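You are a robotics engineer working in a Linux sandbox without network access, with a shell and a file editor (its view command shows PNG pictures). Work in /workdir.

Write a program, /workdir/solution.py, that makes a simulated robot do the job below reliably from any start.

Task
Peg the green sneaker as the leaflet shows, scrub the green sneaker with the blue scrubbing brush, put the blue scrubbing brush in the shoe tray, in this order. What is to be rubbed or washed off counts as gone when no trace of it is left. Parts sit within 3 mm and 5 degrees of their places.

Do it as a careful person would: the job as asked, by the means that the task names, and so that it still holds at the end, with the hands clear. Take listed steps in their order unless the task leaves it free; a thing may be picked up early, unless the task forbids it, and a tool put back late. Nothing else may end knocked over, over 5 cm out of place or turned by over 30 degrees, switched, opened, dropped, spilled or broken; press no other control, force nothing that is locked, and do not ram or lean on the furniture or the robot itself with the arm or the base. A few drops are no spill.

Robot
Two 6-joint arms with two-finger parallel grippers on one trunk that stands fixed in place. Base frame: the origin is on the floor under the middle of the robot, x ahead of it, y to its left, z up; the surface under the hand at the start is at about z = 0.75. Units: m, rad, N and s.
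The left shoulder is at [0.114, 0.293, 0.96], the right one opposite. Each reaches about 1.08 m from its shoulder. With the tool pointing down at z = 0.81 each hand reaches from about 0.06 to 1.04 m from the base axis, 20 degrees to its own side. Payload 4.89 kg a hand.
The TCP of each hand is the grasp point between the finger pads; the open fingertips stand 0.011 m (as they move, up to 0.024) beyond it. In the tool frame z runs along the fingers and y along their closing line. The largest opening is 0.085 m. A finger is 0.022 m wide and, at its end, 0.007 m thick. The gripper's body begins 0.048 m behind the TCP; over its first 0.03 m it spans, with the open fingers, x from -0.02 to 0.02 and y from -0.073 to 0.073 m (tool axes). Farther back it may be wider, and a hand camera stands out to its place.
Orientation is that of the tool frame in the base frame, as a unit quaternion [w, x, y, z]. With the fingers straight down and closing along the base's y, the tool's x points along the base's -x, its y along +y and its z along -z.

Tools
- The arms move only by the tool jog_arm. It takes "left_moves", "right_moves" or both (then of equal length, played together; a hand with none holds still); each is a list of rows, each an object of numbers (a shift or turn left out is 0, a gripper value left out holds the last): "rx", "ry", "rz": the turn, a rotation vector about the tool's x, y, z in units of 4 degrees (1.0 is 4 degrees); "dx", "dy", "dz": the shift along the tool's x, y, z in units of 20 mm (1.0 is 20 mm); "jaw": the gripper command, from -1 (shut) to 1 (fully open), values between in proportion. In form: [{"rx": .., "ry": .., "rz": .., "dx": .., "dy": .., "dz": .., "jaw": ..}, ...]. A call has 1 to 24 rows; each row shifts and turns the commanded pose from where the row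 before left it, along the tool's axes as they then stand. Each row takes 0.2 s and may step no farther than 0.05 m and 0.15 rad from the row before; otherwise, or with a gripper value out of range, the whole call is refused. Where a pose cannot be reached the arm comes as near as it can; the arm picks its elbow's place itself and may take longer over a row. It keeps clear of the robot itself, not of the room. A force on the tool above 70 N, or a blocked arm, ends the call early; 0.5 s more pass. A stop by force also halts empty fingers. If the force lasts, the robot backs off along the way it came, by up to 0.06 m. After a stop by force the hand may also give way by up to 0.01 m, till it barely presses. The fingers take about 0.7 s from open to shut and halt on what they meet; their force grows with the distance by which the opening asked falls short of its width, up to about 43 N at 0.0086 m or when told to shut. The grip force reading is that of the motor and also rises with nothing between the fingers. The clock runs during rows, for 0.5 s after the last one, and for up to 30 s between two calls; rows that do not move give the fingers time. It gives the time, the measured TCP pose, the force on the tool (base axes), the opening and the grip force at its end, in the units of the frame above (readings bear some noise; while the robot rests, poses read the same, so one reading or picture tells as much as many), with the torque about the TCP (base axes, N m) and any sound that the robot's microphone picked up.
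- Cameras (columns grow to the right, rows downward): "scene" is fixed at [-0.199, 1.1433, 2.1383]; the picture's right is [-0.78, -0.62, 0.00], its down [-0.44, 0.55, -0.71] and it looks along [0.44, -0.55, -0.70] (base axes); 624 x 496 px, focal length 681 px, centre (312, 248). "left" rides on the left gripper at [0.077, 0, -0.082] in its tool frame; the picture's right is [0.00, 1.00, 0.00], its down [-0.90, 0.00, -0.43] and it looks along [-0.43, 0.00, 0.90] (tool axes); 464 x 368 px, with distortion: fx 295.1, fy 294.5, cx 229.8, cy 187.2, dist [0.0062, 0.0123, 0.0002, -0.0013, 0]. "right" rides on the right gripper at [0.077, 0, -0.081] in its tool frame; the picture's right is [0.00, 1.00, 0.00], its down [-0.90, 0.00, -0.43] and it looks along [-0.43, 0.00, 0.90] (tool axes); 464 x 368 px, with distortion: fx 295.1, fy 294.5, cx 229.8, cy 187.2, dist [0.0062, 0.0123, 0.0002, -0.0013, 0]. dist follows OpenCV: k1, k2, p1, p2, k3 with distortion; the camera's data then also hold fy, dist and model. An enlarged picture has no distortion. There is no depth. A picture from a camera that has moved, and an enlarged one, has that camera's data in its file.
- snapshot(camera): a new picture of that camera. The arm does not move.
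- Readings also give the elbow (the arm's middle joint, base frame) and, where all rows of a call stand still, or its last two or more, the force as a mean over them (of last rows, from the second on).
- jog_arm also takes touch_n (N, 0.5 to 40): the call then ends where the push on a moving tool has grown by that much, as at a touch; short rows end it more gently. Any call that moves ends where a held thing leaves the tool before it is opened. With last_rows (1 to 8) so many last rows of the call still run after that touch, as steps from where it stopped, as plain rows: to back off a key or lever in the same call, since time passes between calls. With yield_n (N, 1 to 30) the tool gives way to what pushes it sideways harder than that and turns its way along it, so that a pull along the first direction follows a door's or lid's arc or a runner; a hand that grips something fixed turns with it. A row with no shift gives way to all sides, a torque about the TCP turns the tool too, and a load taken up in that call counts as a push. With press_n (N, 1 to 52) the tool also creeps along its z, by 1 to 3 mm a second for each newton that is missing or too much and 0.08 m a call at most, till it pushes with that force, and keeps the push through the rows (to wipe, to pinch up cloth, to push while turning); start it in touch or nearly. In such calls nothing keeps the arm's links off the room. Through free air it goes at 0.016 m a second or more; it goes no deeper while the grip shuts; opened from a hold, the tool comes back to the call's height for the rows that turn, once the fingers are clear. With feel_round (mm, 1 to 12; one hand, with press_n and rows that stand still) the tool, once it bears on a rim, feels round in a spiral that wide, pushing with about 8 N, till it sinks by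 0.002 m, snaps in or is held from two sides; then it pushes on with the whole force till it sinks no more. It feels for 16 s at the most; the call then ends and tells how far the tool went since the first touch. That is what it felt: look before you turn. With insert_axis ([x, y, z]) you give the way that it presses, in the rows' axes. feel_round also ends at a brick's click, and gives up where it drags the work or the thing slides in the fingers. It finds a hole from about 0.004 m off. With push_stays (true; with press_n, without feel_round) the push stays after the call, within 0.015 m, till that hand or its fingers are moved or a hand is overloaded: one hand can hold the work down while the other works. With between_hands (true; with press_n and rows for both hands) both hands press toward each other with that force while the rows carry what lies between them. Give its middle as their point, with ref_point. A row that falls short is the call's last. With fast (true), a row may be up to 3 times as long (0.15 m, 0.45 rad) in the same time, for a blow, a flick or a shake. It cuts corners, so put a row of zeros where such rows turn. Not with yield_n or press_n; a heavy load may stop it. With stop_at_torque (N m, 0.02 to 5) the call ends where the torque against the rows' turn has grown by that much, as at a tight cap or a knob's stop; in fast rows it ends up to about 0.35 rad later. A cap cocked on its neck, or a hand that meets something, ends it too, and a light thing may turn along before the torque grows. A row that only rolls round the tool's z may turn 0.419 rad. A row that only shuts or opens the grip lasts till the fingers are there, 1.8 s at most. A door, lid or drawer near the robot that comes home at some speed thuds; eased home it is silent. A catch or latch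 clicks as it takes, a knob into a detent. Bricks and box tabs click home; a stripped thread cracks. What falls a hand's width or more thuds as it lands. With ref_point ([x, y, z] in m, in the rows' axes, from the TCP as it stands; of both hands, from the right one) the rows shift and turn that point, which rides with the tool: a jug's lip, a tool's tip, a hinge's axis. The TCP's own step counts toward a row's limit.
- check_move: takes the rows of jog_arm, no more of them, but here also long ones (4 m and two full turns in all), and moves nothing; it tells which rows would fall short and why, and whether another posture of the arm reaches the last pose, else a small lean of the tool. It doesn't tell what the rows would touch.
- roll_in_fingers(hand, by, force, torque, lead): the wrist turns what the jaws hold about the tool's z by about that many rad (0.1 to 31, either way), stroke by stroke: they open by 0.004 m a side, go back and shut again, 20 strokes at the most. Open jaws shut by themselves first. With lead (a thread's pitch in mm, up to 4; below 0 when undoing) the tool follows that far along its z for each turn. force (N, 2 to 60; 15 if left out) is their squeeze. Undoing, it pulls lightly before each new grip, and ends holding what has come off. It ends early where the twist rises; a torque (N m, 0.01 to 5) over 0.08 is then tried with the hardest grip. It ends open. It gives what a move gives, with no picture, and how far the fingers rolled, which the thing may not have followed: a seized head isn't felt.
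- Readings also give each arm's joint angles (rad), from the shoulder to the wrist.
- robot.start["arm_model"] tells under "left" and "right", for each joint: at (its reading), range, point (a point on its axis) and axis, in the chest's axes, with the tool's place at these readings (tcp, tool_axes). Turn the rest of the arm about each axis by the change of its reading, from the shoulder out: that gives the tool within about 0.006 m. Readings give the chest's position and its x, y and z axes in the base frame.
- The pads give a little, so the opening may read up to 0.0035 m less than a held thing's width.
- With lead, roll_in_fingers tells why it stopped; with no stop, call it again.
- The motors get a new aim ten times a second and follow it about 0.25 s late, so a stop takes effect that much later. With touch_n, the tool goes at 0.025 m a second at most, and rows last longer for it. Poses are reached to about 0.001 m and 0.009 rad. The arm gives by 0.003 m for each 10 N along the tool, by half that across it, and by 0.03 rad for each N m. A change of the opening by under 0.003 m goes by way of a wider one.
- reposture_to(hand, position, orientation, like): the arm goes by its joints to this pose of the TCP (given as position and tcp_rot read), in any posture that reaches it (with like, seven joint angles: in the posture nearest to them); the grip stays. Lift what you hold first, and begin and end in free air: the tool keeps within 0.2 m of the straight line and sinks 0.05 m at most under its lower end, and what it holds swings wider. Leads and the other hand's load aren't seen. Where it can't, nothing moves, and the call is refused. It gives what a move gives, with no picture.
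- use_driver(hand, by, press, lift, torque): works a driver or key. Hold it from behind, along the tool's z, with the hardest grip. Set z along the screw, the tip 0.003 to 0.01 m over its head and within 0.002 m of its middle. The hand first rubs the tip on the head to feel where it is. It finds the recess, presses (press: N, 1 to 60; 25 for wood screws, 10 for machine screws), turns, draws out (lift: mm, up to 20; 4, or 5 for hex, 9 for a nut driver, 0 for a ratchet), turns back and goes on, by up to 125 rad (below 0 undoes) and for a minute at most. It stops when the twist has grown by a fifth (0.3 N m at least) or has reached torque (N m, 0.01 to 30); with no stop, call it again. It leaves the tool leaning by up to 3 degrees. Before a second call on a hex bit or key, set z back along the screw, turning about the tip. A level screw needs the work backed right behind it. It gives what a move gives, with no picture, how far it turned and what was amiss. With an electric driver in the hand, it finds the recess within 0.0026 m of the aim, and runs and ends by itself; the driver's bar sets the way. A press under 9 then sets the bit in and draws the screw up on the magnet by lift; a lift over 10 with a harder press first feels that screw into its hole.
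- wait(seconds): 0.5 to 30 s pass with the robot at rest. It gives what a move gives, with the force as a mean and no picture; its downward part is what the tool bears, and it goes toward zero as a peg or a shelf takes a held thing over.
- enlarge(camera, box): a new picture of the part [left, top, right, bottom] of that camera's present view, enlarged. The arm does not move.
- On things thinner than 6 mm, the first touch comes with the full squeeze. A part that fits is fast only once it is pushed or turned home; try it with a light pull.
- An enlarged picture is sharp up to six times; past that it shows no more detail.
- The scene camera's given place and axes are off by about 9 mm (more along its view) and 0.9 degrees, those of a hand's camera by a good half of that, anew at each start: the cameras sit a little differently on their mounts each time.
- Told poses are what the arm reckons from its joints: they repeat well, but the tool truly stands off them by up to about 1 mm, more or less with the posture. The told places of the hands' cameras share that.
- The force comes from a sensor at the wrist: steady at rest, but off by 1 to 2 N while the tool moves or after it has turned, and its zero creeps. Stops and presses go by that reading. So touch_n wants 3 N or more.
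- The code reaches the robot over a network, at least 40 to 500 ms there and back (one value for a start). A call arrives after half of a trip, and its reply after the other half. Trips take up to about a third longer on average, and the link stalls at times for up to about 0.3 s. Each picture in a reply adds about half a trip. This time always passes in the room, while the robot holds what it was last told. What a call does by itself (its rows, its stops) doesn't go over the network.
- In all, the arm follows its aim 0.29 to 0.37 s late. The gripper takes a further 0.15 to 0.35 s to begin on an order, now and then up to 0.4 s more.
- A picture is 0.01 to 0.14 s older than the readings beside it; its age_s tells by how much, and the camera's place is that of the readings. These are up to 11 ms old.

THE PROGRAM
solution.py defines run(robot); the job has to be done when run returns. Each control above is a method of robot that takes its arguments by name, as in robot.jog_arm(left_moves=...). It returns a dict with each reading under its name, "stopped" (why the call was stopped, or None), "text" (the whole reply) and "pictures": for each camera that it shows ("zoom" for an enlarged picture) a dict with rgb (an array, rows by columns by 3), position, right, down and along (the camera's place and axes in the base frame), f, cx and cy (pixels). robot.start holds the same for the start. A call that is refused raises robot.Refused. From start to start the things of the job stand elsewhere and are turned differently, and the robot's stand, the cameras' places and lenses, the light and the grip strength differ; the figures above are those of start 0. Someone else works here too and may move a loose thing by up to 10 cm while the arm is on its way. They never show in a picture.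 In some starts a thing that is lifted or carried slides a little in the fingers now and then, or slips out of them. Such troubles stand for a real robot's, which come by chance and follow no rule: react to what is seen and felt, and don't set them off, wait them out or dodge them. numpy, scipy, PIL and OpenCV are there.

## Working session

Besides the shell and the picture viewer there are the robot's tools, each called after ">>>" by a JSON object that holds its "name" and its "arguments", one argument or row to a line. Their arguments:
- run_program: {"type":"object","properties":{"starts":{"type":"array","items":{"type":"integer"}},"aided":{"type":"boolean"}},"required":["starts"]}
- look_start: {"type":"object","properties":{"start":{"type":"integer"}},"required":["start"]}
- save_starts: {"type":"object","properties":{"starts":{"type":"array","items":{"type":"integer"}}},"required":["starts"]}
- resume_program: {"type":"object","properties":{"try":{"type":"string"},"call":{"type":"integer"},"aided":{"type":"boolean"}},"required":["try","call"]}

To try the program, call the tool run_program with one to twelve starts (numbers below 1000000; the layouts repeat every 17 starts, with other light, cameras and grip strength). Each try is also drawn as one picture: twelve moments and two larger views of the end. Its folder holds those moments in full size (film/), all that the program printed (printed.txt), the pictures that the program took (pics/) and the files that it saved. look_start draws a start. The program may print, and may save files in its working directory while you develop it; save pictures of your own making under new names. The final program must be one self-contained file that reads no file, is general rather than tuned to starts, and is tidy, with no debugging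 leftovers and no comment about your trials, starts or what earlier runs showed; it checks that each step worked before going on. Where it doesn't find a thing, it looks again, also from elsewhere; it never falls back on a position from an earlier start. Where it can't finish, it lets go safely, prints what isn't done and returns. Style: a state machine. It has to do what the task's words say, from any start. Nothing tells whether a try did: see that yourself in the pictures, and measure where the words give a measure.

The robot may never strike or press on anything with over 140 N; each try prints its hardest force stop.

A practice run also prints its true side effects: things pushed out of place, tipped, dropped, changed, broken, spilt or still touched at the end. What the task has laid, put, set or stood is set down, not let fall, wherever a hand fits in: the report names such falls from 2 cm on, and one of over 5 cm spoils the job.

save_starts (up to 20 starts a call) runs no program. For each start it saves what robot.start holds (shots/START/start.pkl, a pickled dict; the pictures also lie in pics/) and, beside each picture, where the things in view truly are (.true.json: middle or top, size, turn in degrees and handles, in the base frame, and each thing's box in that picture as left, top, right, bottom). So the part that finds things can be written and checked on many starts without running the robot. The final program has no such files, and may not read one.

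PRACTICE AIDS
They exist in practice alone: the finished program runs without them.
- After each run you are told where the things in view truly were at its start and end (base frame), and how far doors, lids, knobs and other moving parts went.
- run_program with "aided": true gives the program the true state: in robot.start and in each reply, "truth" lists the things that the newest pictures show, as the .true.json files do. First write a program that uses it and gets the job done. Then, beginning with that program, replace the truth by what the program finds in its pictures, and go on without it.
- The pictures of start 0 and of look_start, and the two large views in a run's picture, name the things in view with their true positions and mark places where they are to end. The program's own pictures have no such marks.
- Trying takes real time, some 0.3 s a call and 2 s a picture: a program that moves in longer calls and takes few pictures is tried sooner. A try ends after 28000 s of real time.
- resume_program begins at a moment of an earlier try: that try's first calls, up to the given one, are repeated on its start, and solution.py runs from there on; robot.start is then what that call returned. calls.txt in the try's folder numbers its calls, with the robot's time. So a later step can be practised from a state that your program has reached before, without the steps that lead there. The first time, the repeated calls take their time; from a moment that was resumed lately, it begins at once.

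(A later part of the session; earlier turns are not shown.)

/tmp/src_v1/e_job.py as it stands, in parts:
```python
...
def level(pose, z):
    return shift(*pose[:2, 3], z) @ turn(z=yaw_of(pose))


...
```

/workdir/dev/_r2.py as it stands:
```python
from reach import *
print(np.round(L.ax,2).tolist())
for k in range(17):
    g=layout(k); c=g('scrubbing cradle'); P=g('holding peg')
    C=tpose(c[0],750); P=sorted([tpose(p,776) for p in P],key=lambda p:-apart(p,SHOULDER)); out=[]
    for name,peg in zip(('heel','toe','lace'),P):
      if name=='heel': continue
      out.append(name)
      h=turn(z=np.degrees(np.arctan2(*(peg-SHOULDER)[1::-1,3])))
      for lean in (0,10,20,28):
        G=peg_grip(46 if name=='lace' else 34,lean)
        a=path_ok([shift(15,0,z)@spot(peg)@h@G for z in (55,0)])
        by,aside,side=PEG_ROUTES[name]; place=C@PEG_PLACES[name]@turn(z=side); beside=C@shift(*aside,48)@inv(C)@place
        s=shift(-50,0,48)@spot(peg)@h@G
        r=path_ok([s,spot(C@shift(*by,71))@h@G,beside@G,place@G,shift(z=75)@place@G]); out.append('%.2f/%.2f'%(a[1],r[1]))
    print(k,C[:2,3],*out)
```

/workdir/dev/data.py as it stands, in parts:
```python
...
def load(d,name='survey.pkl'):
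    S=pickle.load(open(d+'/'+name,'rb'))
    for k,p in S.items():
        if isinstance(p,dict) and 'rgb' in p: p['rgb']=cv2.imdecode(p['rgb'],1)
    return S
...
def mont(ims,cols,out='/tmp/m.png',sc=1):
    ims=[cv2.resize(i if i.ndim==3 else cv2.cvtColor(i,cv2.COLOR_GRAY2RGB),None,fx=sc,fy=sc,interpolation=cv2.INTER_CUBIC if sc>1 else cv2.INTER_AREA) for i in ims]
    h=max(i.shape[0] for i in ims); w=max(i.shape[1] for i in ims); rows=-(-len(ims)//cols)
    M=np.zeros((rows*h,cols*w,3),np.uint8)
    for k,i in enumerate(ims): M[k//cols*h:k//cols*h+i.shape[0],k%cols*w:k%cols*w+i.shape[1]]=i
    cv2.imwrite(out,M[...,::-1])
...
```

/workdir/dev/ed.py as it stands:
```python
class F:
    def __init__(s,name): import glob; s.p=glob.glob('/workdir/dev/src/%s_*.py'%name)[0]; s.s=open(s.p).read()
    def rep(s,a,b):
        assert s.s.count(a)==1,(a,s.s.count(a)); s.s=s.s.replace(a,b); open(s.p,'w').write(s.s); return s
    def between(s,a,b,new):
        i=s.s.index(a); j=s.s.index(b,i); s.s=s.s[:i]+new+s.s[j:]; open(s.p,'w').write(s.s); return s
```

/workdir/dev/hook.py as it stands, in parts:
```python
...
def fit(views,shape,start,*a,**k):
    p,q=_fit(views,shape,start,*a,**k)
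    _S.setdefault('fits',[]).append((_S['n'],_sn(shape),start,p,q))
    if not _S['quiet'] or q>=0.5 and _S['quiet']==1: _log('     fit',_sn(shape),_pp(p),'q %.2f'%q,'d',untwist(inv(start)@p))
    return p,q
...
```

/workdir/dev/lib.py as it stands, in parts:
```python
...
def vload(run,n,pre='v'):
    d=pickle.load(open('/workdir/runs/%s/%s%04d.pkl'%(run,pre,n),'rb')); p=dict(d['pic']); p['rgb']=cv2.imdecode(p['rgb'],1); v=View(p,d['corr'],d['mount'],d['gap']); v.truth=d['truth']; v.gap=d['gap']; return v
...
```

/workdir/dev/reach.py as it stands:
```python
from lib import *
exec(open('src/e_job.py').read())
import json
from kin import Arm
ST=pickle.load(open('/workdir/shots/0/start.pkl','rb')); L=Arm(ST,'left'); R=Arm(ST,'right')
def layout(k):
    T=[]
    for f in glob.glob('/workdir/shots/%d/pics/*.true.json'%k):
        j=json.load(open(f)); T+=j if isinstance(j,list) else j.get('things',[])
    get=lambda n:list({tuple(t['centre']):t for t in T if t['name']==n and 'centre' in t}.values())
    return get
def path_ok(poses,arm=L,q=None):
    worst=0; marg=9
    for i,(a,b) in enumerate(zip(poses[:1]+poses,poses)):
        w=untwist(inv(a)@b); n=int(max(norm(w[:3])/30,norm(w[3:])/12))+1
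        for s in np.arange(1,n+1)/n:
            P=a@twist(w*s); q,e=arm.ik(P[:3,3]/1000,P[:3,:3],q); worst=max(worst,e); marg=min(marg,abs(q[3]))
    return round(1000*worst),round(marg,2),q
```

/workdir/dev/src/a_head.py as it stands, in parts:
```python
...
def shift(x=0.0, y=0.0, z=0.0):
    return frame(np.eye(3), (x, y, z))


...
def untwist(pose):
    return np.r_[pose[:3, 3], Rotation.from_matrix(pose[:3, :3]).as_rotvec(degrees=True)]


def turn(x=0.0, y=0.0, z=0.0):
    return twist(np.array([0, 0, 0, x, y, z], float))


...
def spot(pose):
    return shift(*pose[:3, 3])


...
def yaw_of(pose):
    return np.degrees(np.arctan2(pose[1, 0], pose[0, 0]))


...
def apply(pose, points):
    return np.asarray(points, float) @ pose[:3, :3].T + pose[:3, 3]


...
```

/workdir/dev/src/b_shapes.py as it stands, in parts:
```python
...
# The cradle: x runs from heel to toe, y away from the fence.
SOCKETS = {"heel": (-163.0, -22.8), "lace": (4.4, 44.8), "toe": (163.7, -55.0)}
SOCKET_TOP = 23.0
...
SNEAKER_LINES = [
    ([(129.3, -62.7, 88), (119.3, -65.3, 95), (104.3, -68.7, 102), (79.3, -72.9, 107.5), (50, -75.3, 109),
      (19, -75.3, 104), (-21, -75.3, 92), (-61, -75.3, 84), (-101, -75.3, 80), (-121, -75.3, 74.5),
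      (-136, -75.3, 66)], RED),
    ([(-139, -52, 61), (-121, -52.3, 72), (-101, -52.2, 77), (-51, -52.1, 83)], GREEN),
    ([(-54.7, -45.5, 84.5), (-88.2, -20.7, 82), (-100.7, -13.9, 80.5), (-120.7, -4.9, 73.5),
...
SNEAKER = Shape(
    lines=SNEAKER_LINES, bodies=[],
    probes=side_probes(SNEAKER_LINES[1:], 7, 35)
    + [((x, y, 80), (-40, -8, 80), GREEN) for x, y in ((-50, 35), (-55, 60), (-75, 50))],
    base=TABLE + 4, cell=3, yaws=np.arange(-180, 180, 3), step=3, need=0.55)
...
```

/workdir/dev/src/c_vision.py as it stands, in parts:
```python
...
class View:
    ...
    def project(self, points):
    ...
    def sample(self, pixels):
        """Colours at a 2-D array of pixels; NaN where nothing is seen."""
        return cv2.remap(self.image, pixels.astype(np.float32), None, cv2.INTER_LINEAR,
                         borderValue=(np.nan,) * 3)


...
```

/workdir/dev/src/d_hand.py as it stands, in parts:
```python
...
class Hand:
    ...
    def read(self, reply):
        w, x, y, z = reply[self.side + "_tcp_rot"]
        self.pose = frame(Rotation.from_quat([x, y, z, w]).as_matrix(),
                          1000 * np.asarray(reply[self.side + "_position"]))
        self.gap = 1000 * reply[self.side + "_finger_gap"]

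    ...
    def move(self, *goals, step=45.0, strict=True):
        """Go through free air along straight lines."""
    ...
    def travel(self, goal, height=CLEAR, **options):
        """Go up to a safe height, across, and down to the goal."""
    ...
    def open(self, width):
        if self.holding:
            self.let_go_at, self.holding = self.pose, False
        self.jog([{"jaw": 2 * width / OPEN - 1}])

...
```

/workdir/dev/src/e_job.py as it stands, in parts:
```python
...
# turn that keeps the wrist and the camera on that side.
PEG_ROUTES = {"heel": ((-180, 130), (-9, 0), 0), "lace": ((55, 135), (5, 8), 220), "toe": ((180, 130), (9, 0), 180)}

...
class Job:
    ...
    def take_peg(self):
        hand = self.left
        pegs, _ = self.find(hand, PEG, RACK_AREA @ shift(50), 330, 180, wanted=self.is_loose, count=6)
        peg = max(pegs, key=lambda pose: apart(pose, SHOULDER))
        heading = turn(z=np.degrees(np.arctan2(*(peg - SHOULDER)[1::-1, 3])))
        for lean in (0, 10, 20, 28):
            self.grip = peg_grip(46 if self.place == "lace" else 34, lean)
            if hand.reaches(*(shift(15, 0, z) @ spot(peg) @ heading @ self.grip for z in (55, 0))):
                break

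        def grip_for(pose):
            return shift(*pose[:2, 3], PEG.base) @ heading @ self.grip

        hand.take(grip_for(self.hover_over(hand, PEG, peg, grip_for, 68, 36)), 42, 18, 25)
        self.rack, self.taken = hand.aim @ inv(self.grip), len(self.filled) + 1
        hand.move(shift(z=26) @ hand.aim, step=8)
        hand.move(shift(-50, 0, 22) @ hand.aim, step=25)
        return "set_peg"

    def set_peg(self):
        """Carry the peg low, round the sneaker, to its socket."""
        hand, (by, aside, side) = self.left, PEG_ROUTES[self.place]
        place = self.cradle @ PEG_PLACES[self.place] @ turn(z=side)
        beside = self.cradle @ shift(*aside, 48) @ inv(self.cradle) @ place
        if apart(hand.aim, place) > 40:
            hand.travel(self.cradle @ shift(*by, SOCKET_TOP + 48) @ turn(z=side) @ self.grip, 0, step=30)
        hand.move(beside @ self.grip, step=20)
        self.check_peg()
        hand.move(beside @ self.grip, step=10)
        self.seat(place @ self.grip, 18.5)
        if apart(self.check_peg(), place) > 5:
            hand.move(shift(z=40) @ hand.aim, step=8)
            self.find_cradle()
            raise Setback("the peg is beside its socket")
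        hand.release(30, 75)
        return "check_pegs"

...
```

```bash
cd /workdir/dev && python - <<'E'
exec(open('/workdir/dev/ed.py').read())
F('b').rep('SOCKETS = {"heel": (-163.0, -22.8), "lace": (4.4, 44.8), "toe": (163.7, -55.0)}','SOCKETS = {"heel": (-163.0, -22.8), "toe": (163.7, -55.0), "lace": (4.4, 44.8)}')
e=F('e')
e.rep('''PEG_ROUTES = {"heel": ((-180, 130), (-9, 0), 0), "lace": ((55, 135), (5, 8), 220), "toe": ((180, 130), (9, 0), 180)}''',
'''PEG_ROUTES = {"heel": ((-185, 130), (-9, 0), 0), "toe": ((180, 65), (9, 0), 180), "lace": ((45, 125), (5, 8), 220)}''')
e.rep("for lean in (0, 10, 20, 28):","for lean in (8, 14, 20, 26):")
e.rep("""            hand.travel(self.cradle @ shift(*by, SOCKET_TOP + 48) @ turn(z=side) @ self.grip, 0, step=30)
        hand.move(beside @ self.grip, step=20)
""","""            hand.move(spot(self.cradle @ shift(*by, SOCKET_TOP + 48)) @ turn(z=yaw_of(self.rack)) @ self.grip, step=30)
        hand.move(beside @ self.grip, step=30)
""")
E
sed -i "s/for lean in (0,10,20,28)/for lean in (8,14,20,26)/; s/      if name=='heel': continue//" _r2.py; python _r2.py | grep -E "^(2|6|10|13|15|9) "
```

```text
2 [656. -26.] heel 0.03/0.48 0.03/0.72 0.43/0.88 0.65/1.01 toe 0.03/0.61 0.42/0.65 0.66/0.46 0.83/0.03 lace 0.30/0.83 0.61/0.68 0.80/0.43 0.94/0.03
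6 [615. -35.] heel 0.38/0.85 0.65/1.01 0.83/1.13 0.97/1.24 toe 0.67/0.75 0.85/0.72 1.00/0.54 1.12/0.26 lace 0.83/0.98 0.99/0.85 1.12/0.67 1.23/0.41
9 [551. 167.] heel 1.08/1.35 1.21/1.46 1.32/1.56 1.41/1.64 toe 1.19/1.45 1.31/1.55 1.41/1.53 1.50/1.45 lace 1.14/1.40 1.26/1.51 1.37/1.46 1.46/1.37
10 [665.  15.] heel 0.03/0.69 0.38/0.87 0.64/1.01 0.81/1.13 toe 0.30/0.74 0.60/0.78 0.79/0.63 0.94/0.43 lace 0.50/0.93 0.72/0.79 0.89/0.59 1.02/0.27
13 [615.  15.] heel 0.59/0.97 0.79/1.11 0.95/1.23 1.07/1.33 toe 0.75/0.96 0.92/0.96 1.05/0.84 1.17/0.69 lace 0.84/1.13 0.99/1.01 1.12/0.86 1.23/0.68
15 [665. 165.] heel 0.70/1.07 0.88/1.20 1.02/1.31 1.14/1.41 toe 0.58/0.99 0.78/1.12 0.94/1.23 1.06/1.15 lace 0.64/1.03 0.83/1.16 0.98/1.05 1.10/0.91
```

```bash
cd /workdir/dev && ls ../runs/024_start4[35]/z*.pkl ../runs/024_start28/z*.pkl | tr '\n' ' '; ./py <<'E'
ims=[]
for run in ('024_start43','024_start45','024_start28'):
    for f in sorted(glob.glob('/workdir/runs/%s/z*.pkl'%run)):
        v=vload(run,int(f[-8:-4]),'z'); ims.append(cv2.resize(v.rgb,None,fx=.8,fy=.8,interpolation=cv2.INTER_AREA))
mont(ims,4)
E
```

```text
../runs/024_start28/z0266.pkl ../runs/024_start28/z0269.pkl ../runs/024_start28/z0272.pkl ../runs/024_start28/z0275.pkl ../runs/024_start43/z0279.pkl ../runs/024_start43/z0282.pkl ../runs/024_start43/z0285.pkl ../runs/024_start43/z0288.pkl ../runs/024_start45/z0291.pkl ../runs/024_start45/z0294.pkl ../runs/024_start45/z0297.pkl ../runs/024_start45/z0300.pkl 
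```

View /tmp/m.png

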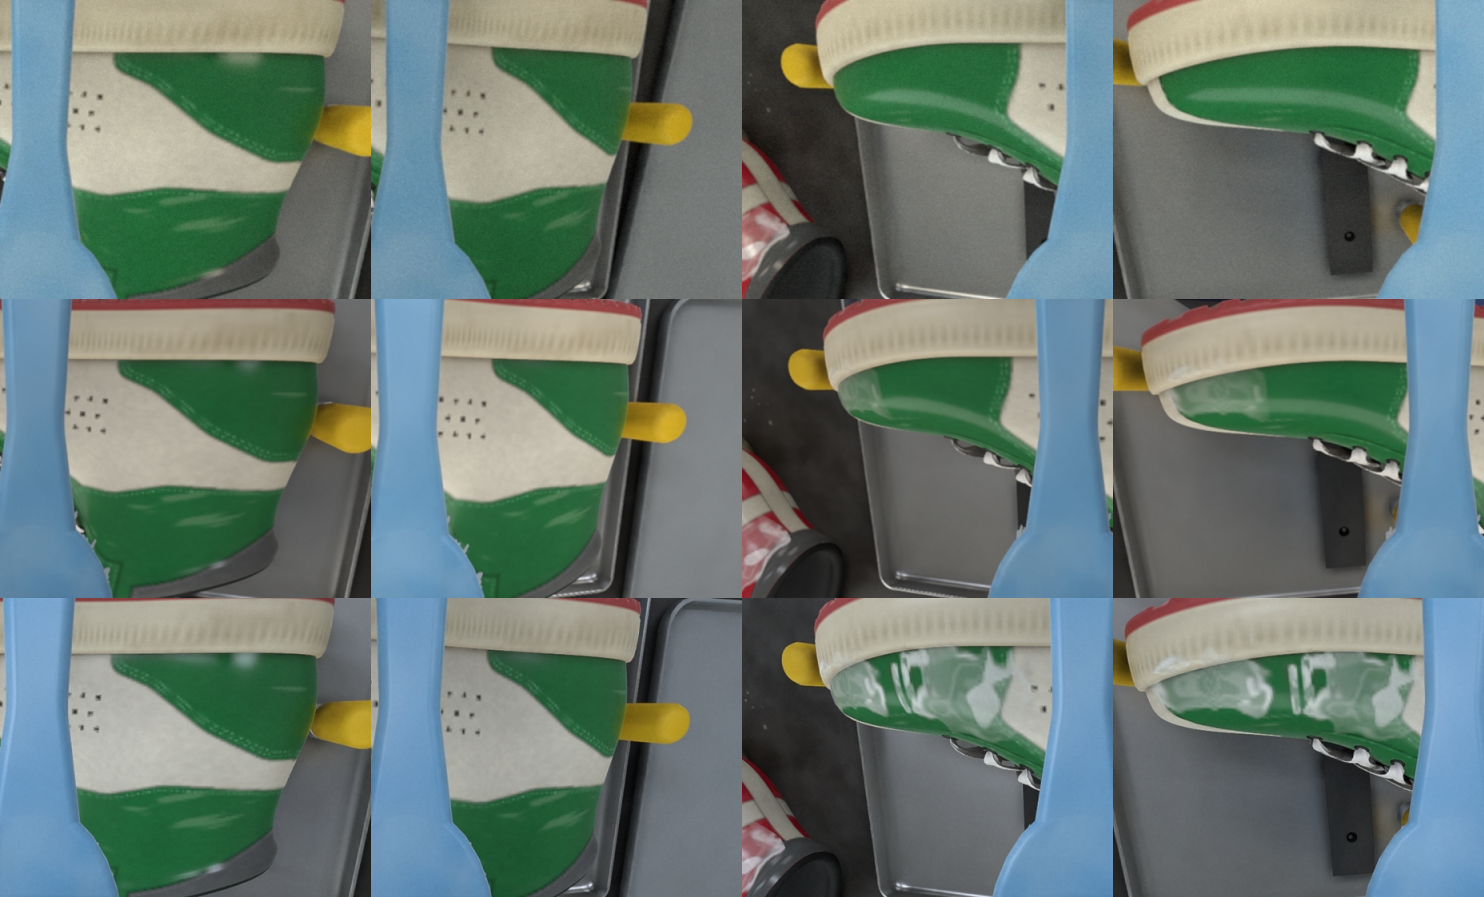

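```bash
cd /workdir/dev && cat > v1.py <<'E'
from lib import *
from scipy.interpolate import RBFInterpolator
exec(open('src/e_job.py').read())
P=np.concatenate([np.array(l,float) for l,_ in SNEAKER_LINES[1:]]+[np.array([(127,-36,85),(110,-26,90),(85,-23,95),(55,-20,98),(-137,35,58),(-122,35,71)],float)])
H=RBFInterpolator(P[:,:2],P[:,2],smoothing=5)
xs,ys=np.meshgrid(np.arange(-145,140,1.),np.arange(60,-62,-1.)); G=np.dstack([xs,ys,H(np.c_[xs.ravel(),ys.ravel()]).reshape(xs.shape)])
rows=[]
for run in ('024_start43','024_start45','024_start28'):
    fs=sorted(glob.glob('/workdir/runs/%s/z*.pkl'%run)); n0=int(fs[0][-8:-4])
    st=sorted(glob.glob('/workdir/runs/%s/state*.pkl'%run))[-1]; S=level(pickle.load(open(st,'rb'))[1]['sneaker'],772)
    maps=[];cols=[]
    for f in fs:
        v=vload(run,int(f[-8:-4]),'z'); p,q=fit([v],SNEAKER,S,in_view=0.2); print(run,q,untwist(inv(S)@p))
        c=v.sample(v.project(apply(p,G))); cols.append(c); pal=(c[...,0]+c[...,2])/2/c[...,1]; pal[c[...,2]>1.1*c[...,1]]=np.nan; maps.append(pal)
    for a,b in ((0,2),(1,3)):
        rows.append(cv2.resize((np.nan_to_num(np.where(xs[...,None]<-10,cols[a],cols[b]))**2*255).astype(np.uint8),None,fx=1.8,fy=1.8))
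    m=np.fmin(np.where(xs<-10,maps[0],maps[2]),np.where(xs<-10,maps[1],maps[3]))
    print(np.nanpercentile(m[(xs>25)&(xs<120)&(ys>-45)&(ys<-28)],(10,50,90)),np.nanpercentile(m[(xs>-130)&(xs<-85)&(ys>18)&(ys<42)],(10,50,90)))
    rows.append(cv2.resize(cv2.applyColorMap(np.clip((np.nan_to_num(m)-0.5)*640,0,255).astype(np.uint8),cv2.COLORMAP_TURBO)[...,::-1],None,fx=1.8,fy=1.8))
mont(rows,3)
E
python v1.py
```

```text
024_start43 0.8705035971223022 [-1.02 -2.58  0.11 -0.01  0.03 -0.5 ]
024_start43 0.8541666666666666 [-1.02 -2.76  0.07 -0.08  0.03 -0.56]
024_start43 0.7922077922077922 [ 0.59 -2.47  0.   -0.01  0.01 -0.09]
024_start43 0.7428571428571429 [-1.53 -1.99  0.13 -0.02 -0.02 -0.92]
[0.65 0.68 0.81] [0.66 0.68 0.76]
024_start45 0.8469387755102041 [-0.95 -0.97 -0.24 -0.    0.03 -0.06]
024_start45 0.8813559322033898 [-0.64 -0.91  0.07 -0.05  0.06 -0.02]
024_start45 0.7582417582417582 [-1.16 -0.32  0.16 -0.03 -0.05 -0.32]
024_start45 0.7024793388429752 [-1.16 -0.55  0.07 -0.03 -0.   -0.14]
[0.66 0.76 0.9 ] [0.67 0.68 0.77]
024_start28 0.8 [ 0.62 -0.87  0.24  0.02  0.08  0.18]
024_start28 0.8431372549019608 [ 1.01 -1.08  0.57 -0.05  0.09  0.08]
024_start28 0.7777777777777778 [ 1.4  -1.02  0.07 -0.03 -0.05  0.27]
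024_start28 0.6179775280898876 [ 1.07 -0.57 -0.1   0.01  0.01  0.18]
[0.79 0.93 0.98] [0.67 0.69 0.77]
```

View /tmp/m.png

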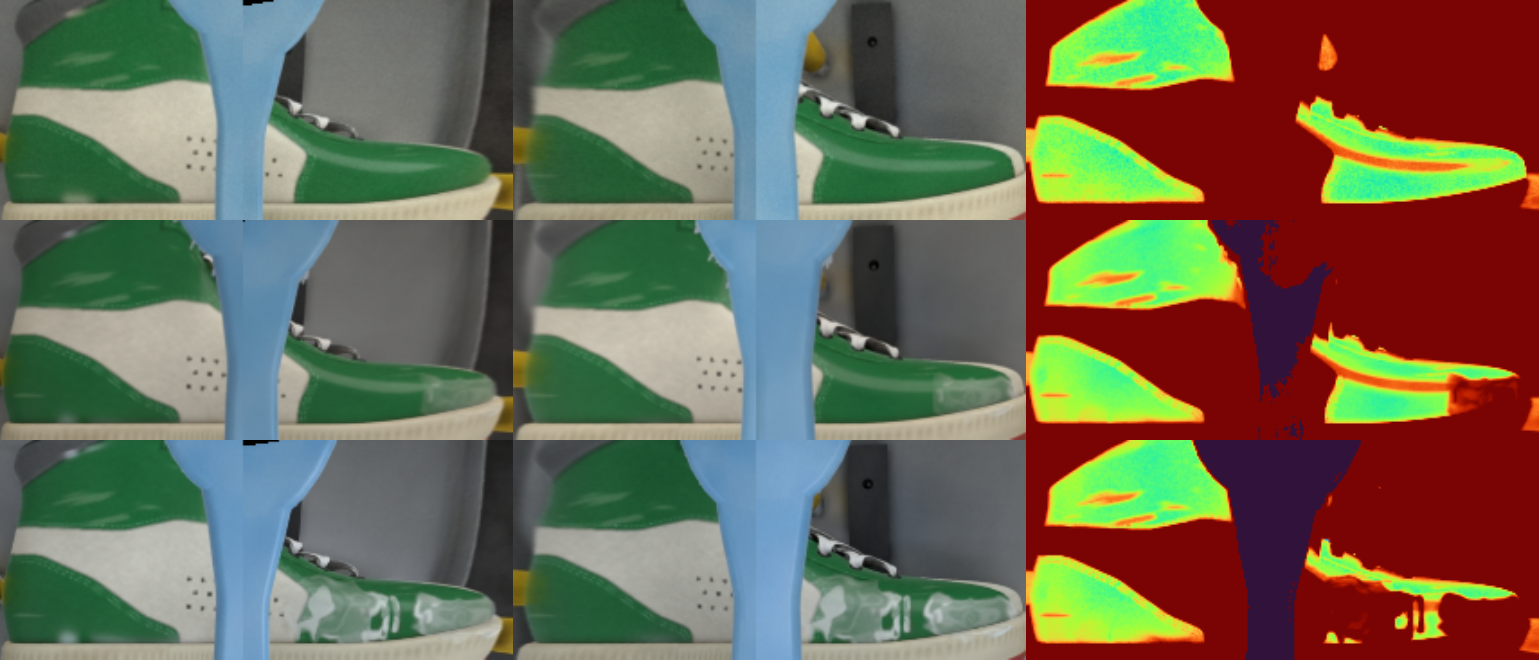

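```bash
cd /workdir/dev && cat > v2.py <<'E'
exec(open('v1.py').read().split('rows=[]')[0])
run='024_start43'; fs=sorted(glob.glob('/workdir/runs/%s/z*.pkl'%run))
st=sorted(glob.glob('/workdir/runs/%s/state*.pkl'%run))[-1]; S=level(pickle.load(open(st,'rb'))[1]['sneaker'],772)
maps=[]
for f in fs:
    v=vload(run,int(f[-8:-4]),'z'); p,q=fit([v],SNEAKER,S,in_view=0.2)
    c=v.sample(v.project(apply(p,G))); maps.append((c[...,0]+c[...,2])/2/c[...,1])
m=np.fmin(np.where(xs<-10,maps[0],maps[2]),np.where(xs<-10,maps[1],maps[3]))
im=cv2.resize(cv2.applyColorMap(np.clip((np.nan_to_num(m)-0.55)*640,0,255).astype(np.uint8),cv2.COLORMAP_TURBO)[...,::-1],None,fx=5,fy=5,interpolation=cv2.INTER_NEAREST).copy()
for x in range(-140,140,10): cv2.line(im,((x+145)*5+2,0),((x+145)*5+2,700),(255,255,255) if x%20==0 else (128,128,128),1); cv2.putText(im,str(x),((x+145)*5+4,12),0,0.4,(255,255,255))
for y in range(-60,60,10): cv2.line(im,(0,(60-y)*5+2),(1500,(60-y)*5+2),(255,255,255) if y%20==0 else (128,128,128),1); cv2.putText(im,str(y),(2,(60-y)*5),0,0.4,(255,255,255))
cv2.imwrite('/tmp/m.png',im[...,::-1])
E
python v2.py
```

```text
(no output)
```

View /tmp/m.png

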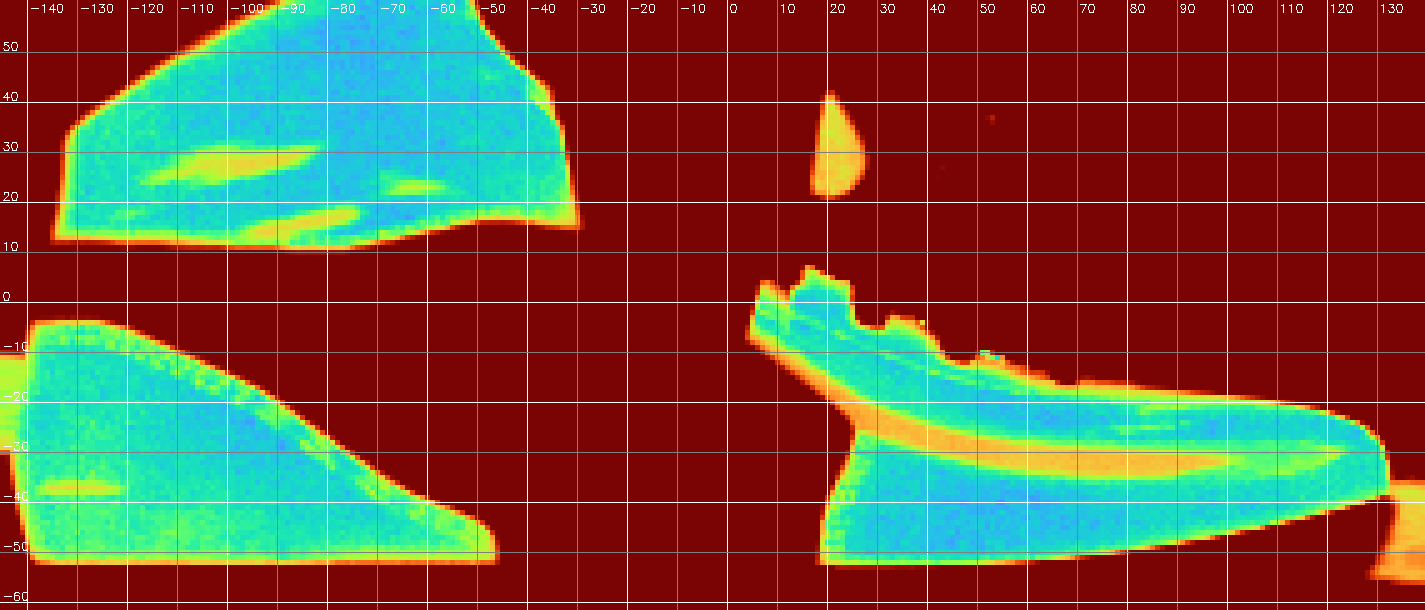

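```bash
cd /workdir/dev && cp -r src src_024 && python - <<'E'
exec(open('v1.py').read().split('rows=[]')[0])
L={'fore':[[(26,-47),(55,-48.5),(80,-46.5),(105,-42),(126,-36.5),(127,-31),(120,-25.5),(100,-24),(70,-24),(50,-21),(36,-18.5)],[(29,-36),(60,-41),(90,-40)]],
'heel':[[(-54,-48),(-100,-48),(-120,-48),(-134,-47),(-135,-43),(-115,-41),(-75,-41),(-92,-31),(-120,-30),(-135,-30),(-134,-21),(-120,-21),(-105,-23)]],
'collar':[[(-104,16),(-118,16),(-128,17),(-127,31),(-112,43),(-84,42),(-84,36),(-112,36),(-121,28),(-112,20.5),(-82,23.5)]],'clean':[[(-74,32),(-56,52)]]}
for k,ls in L.items():
    print(k,[[(x,y,int(round(H([[x,y]])[0]))) for x,y in l] for l in ls])
E
```

```text
fore [[(26, -47, 102), (55, -48.5, 105), (80, -46.5, 103), (105, -42, 97), (126, -36.5, 86), (127, -31, 84), (120, -25.5, 86), (100, -24, 92), (70, -24, 98), (50, -21, 99), (36, -18.5, 98)], [(29, -36, 102), (60, -41, 104), (90, -40, 100)]]
heel [[(-54, -48, 84), (-100, -48, 78), (-120, -48, 73), (-134, -47, 65), (-135, -43, 64), (-115, -41, 75), (-75, -41, 83), (-92, -31, 81), (-120, -30, 74), (-135, -30, 65), (-134, -21, 66), (-120, -21, 74), (-105, -23, 79)]]
collar [[(-104, 16, 78), (-118, 16, 73), (-128, 17, 65), (-127, 31, 66), (-112, 43, 77), (-84, 42, 86), (-84, 36, 86), (-112, 36, 77), (-121, 28, 71), (-112, 20.5, 76), (-82, 23.5, 84)]]
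clean [[(-74, 32, 86), (-56, 52, 89)]]
```

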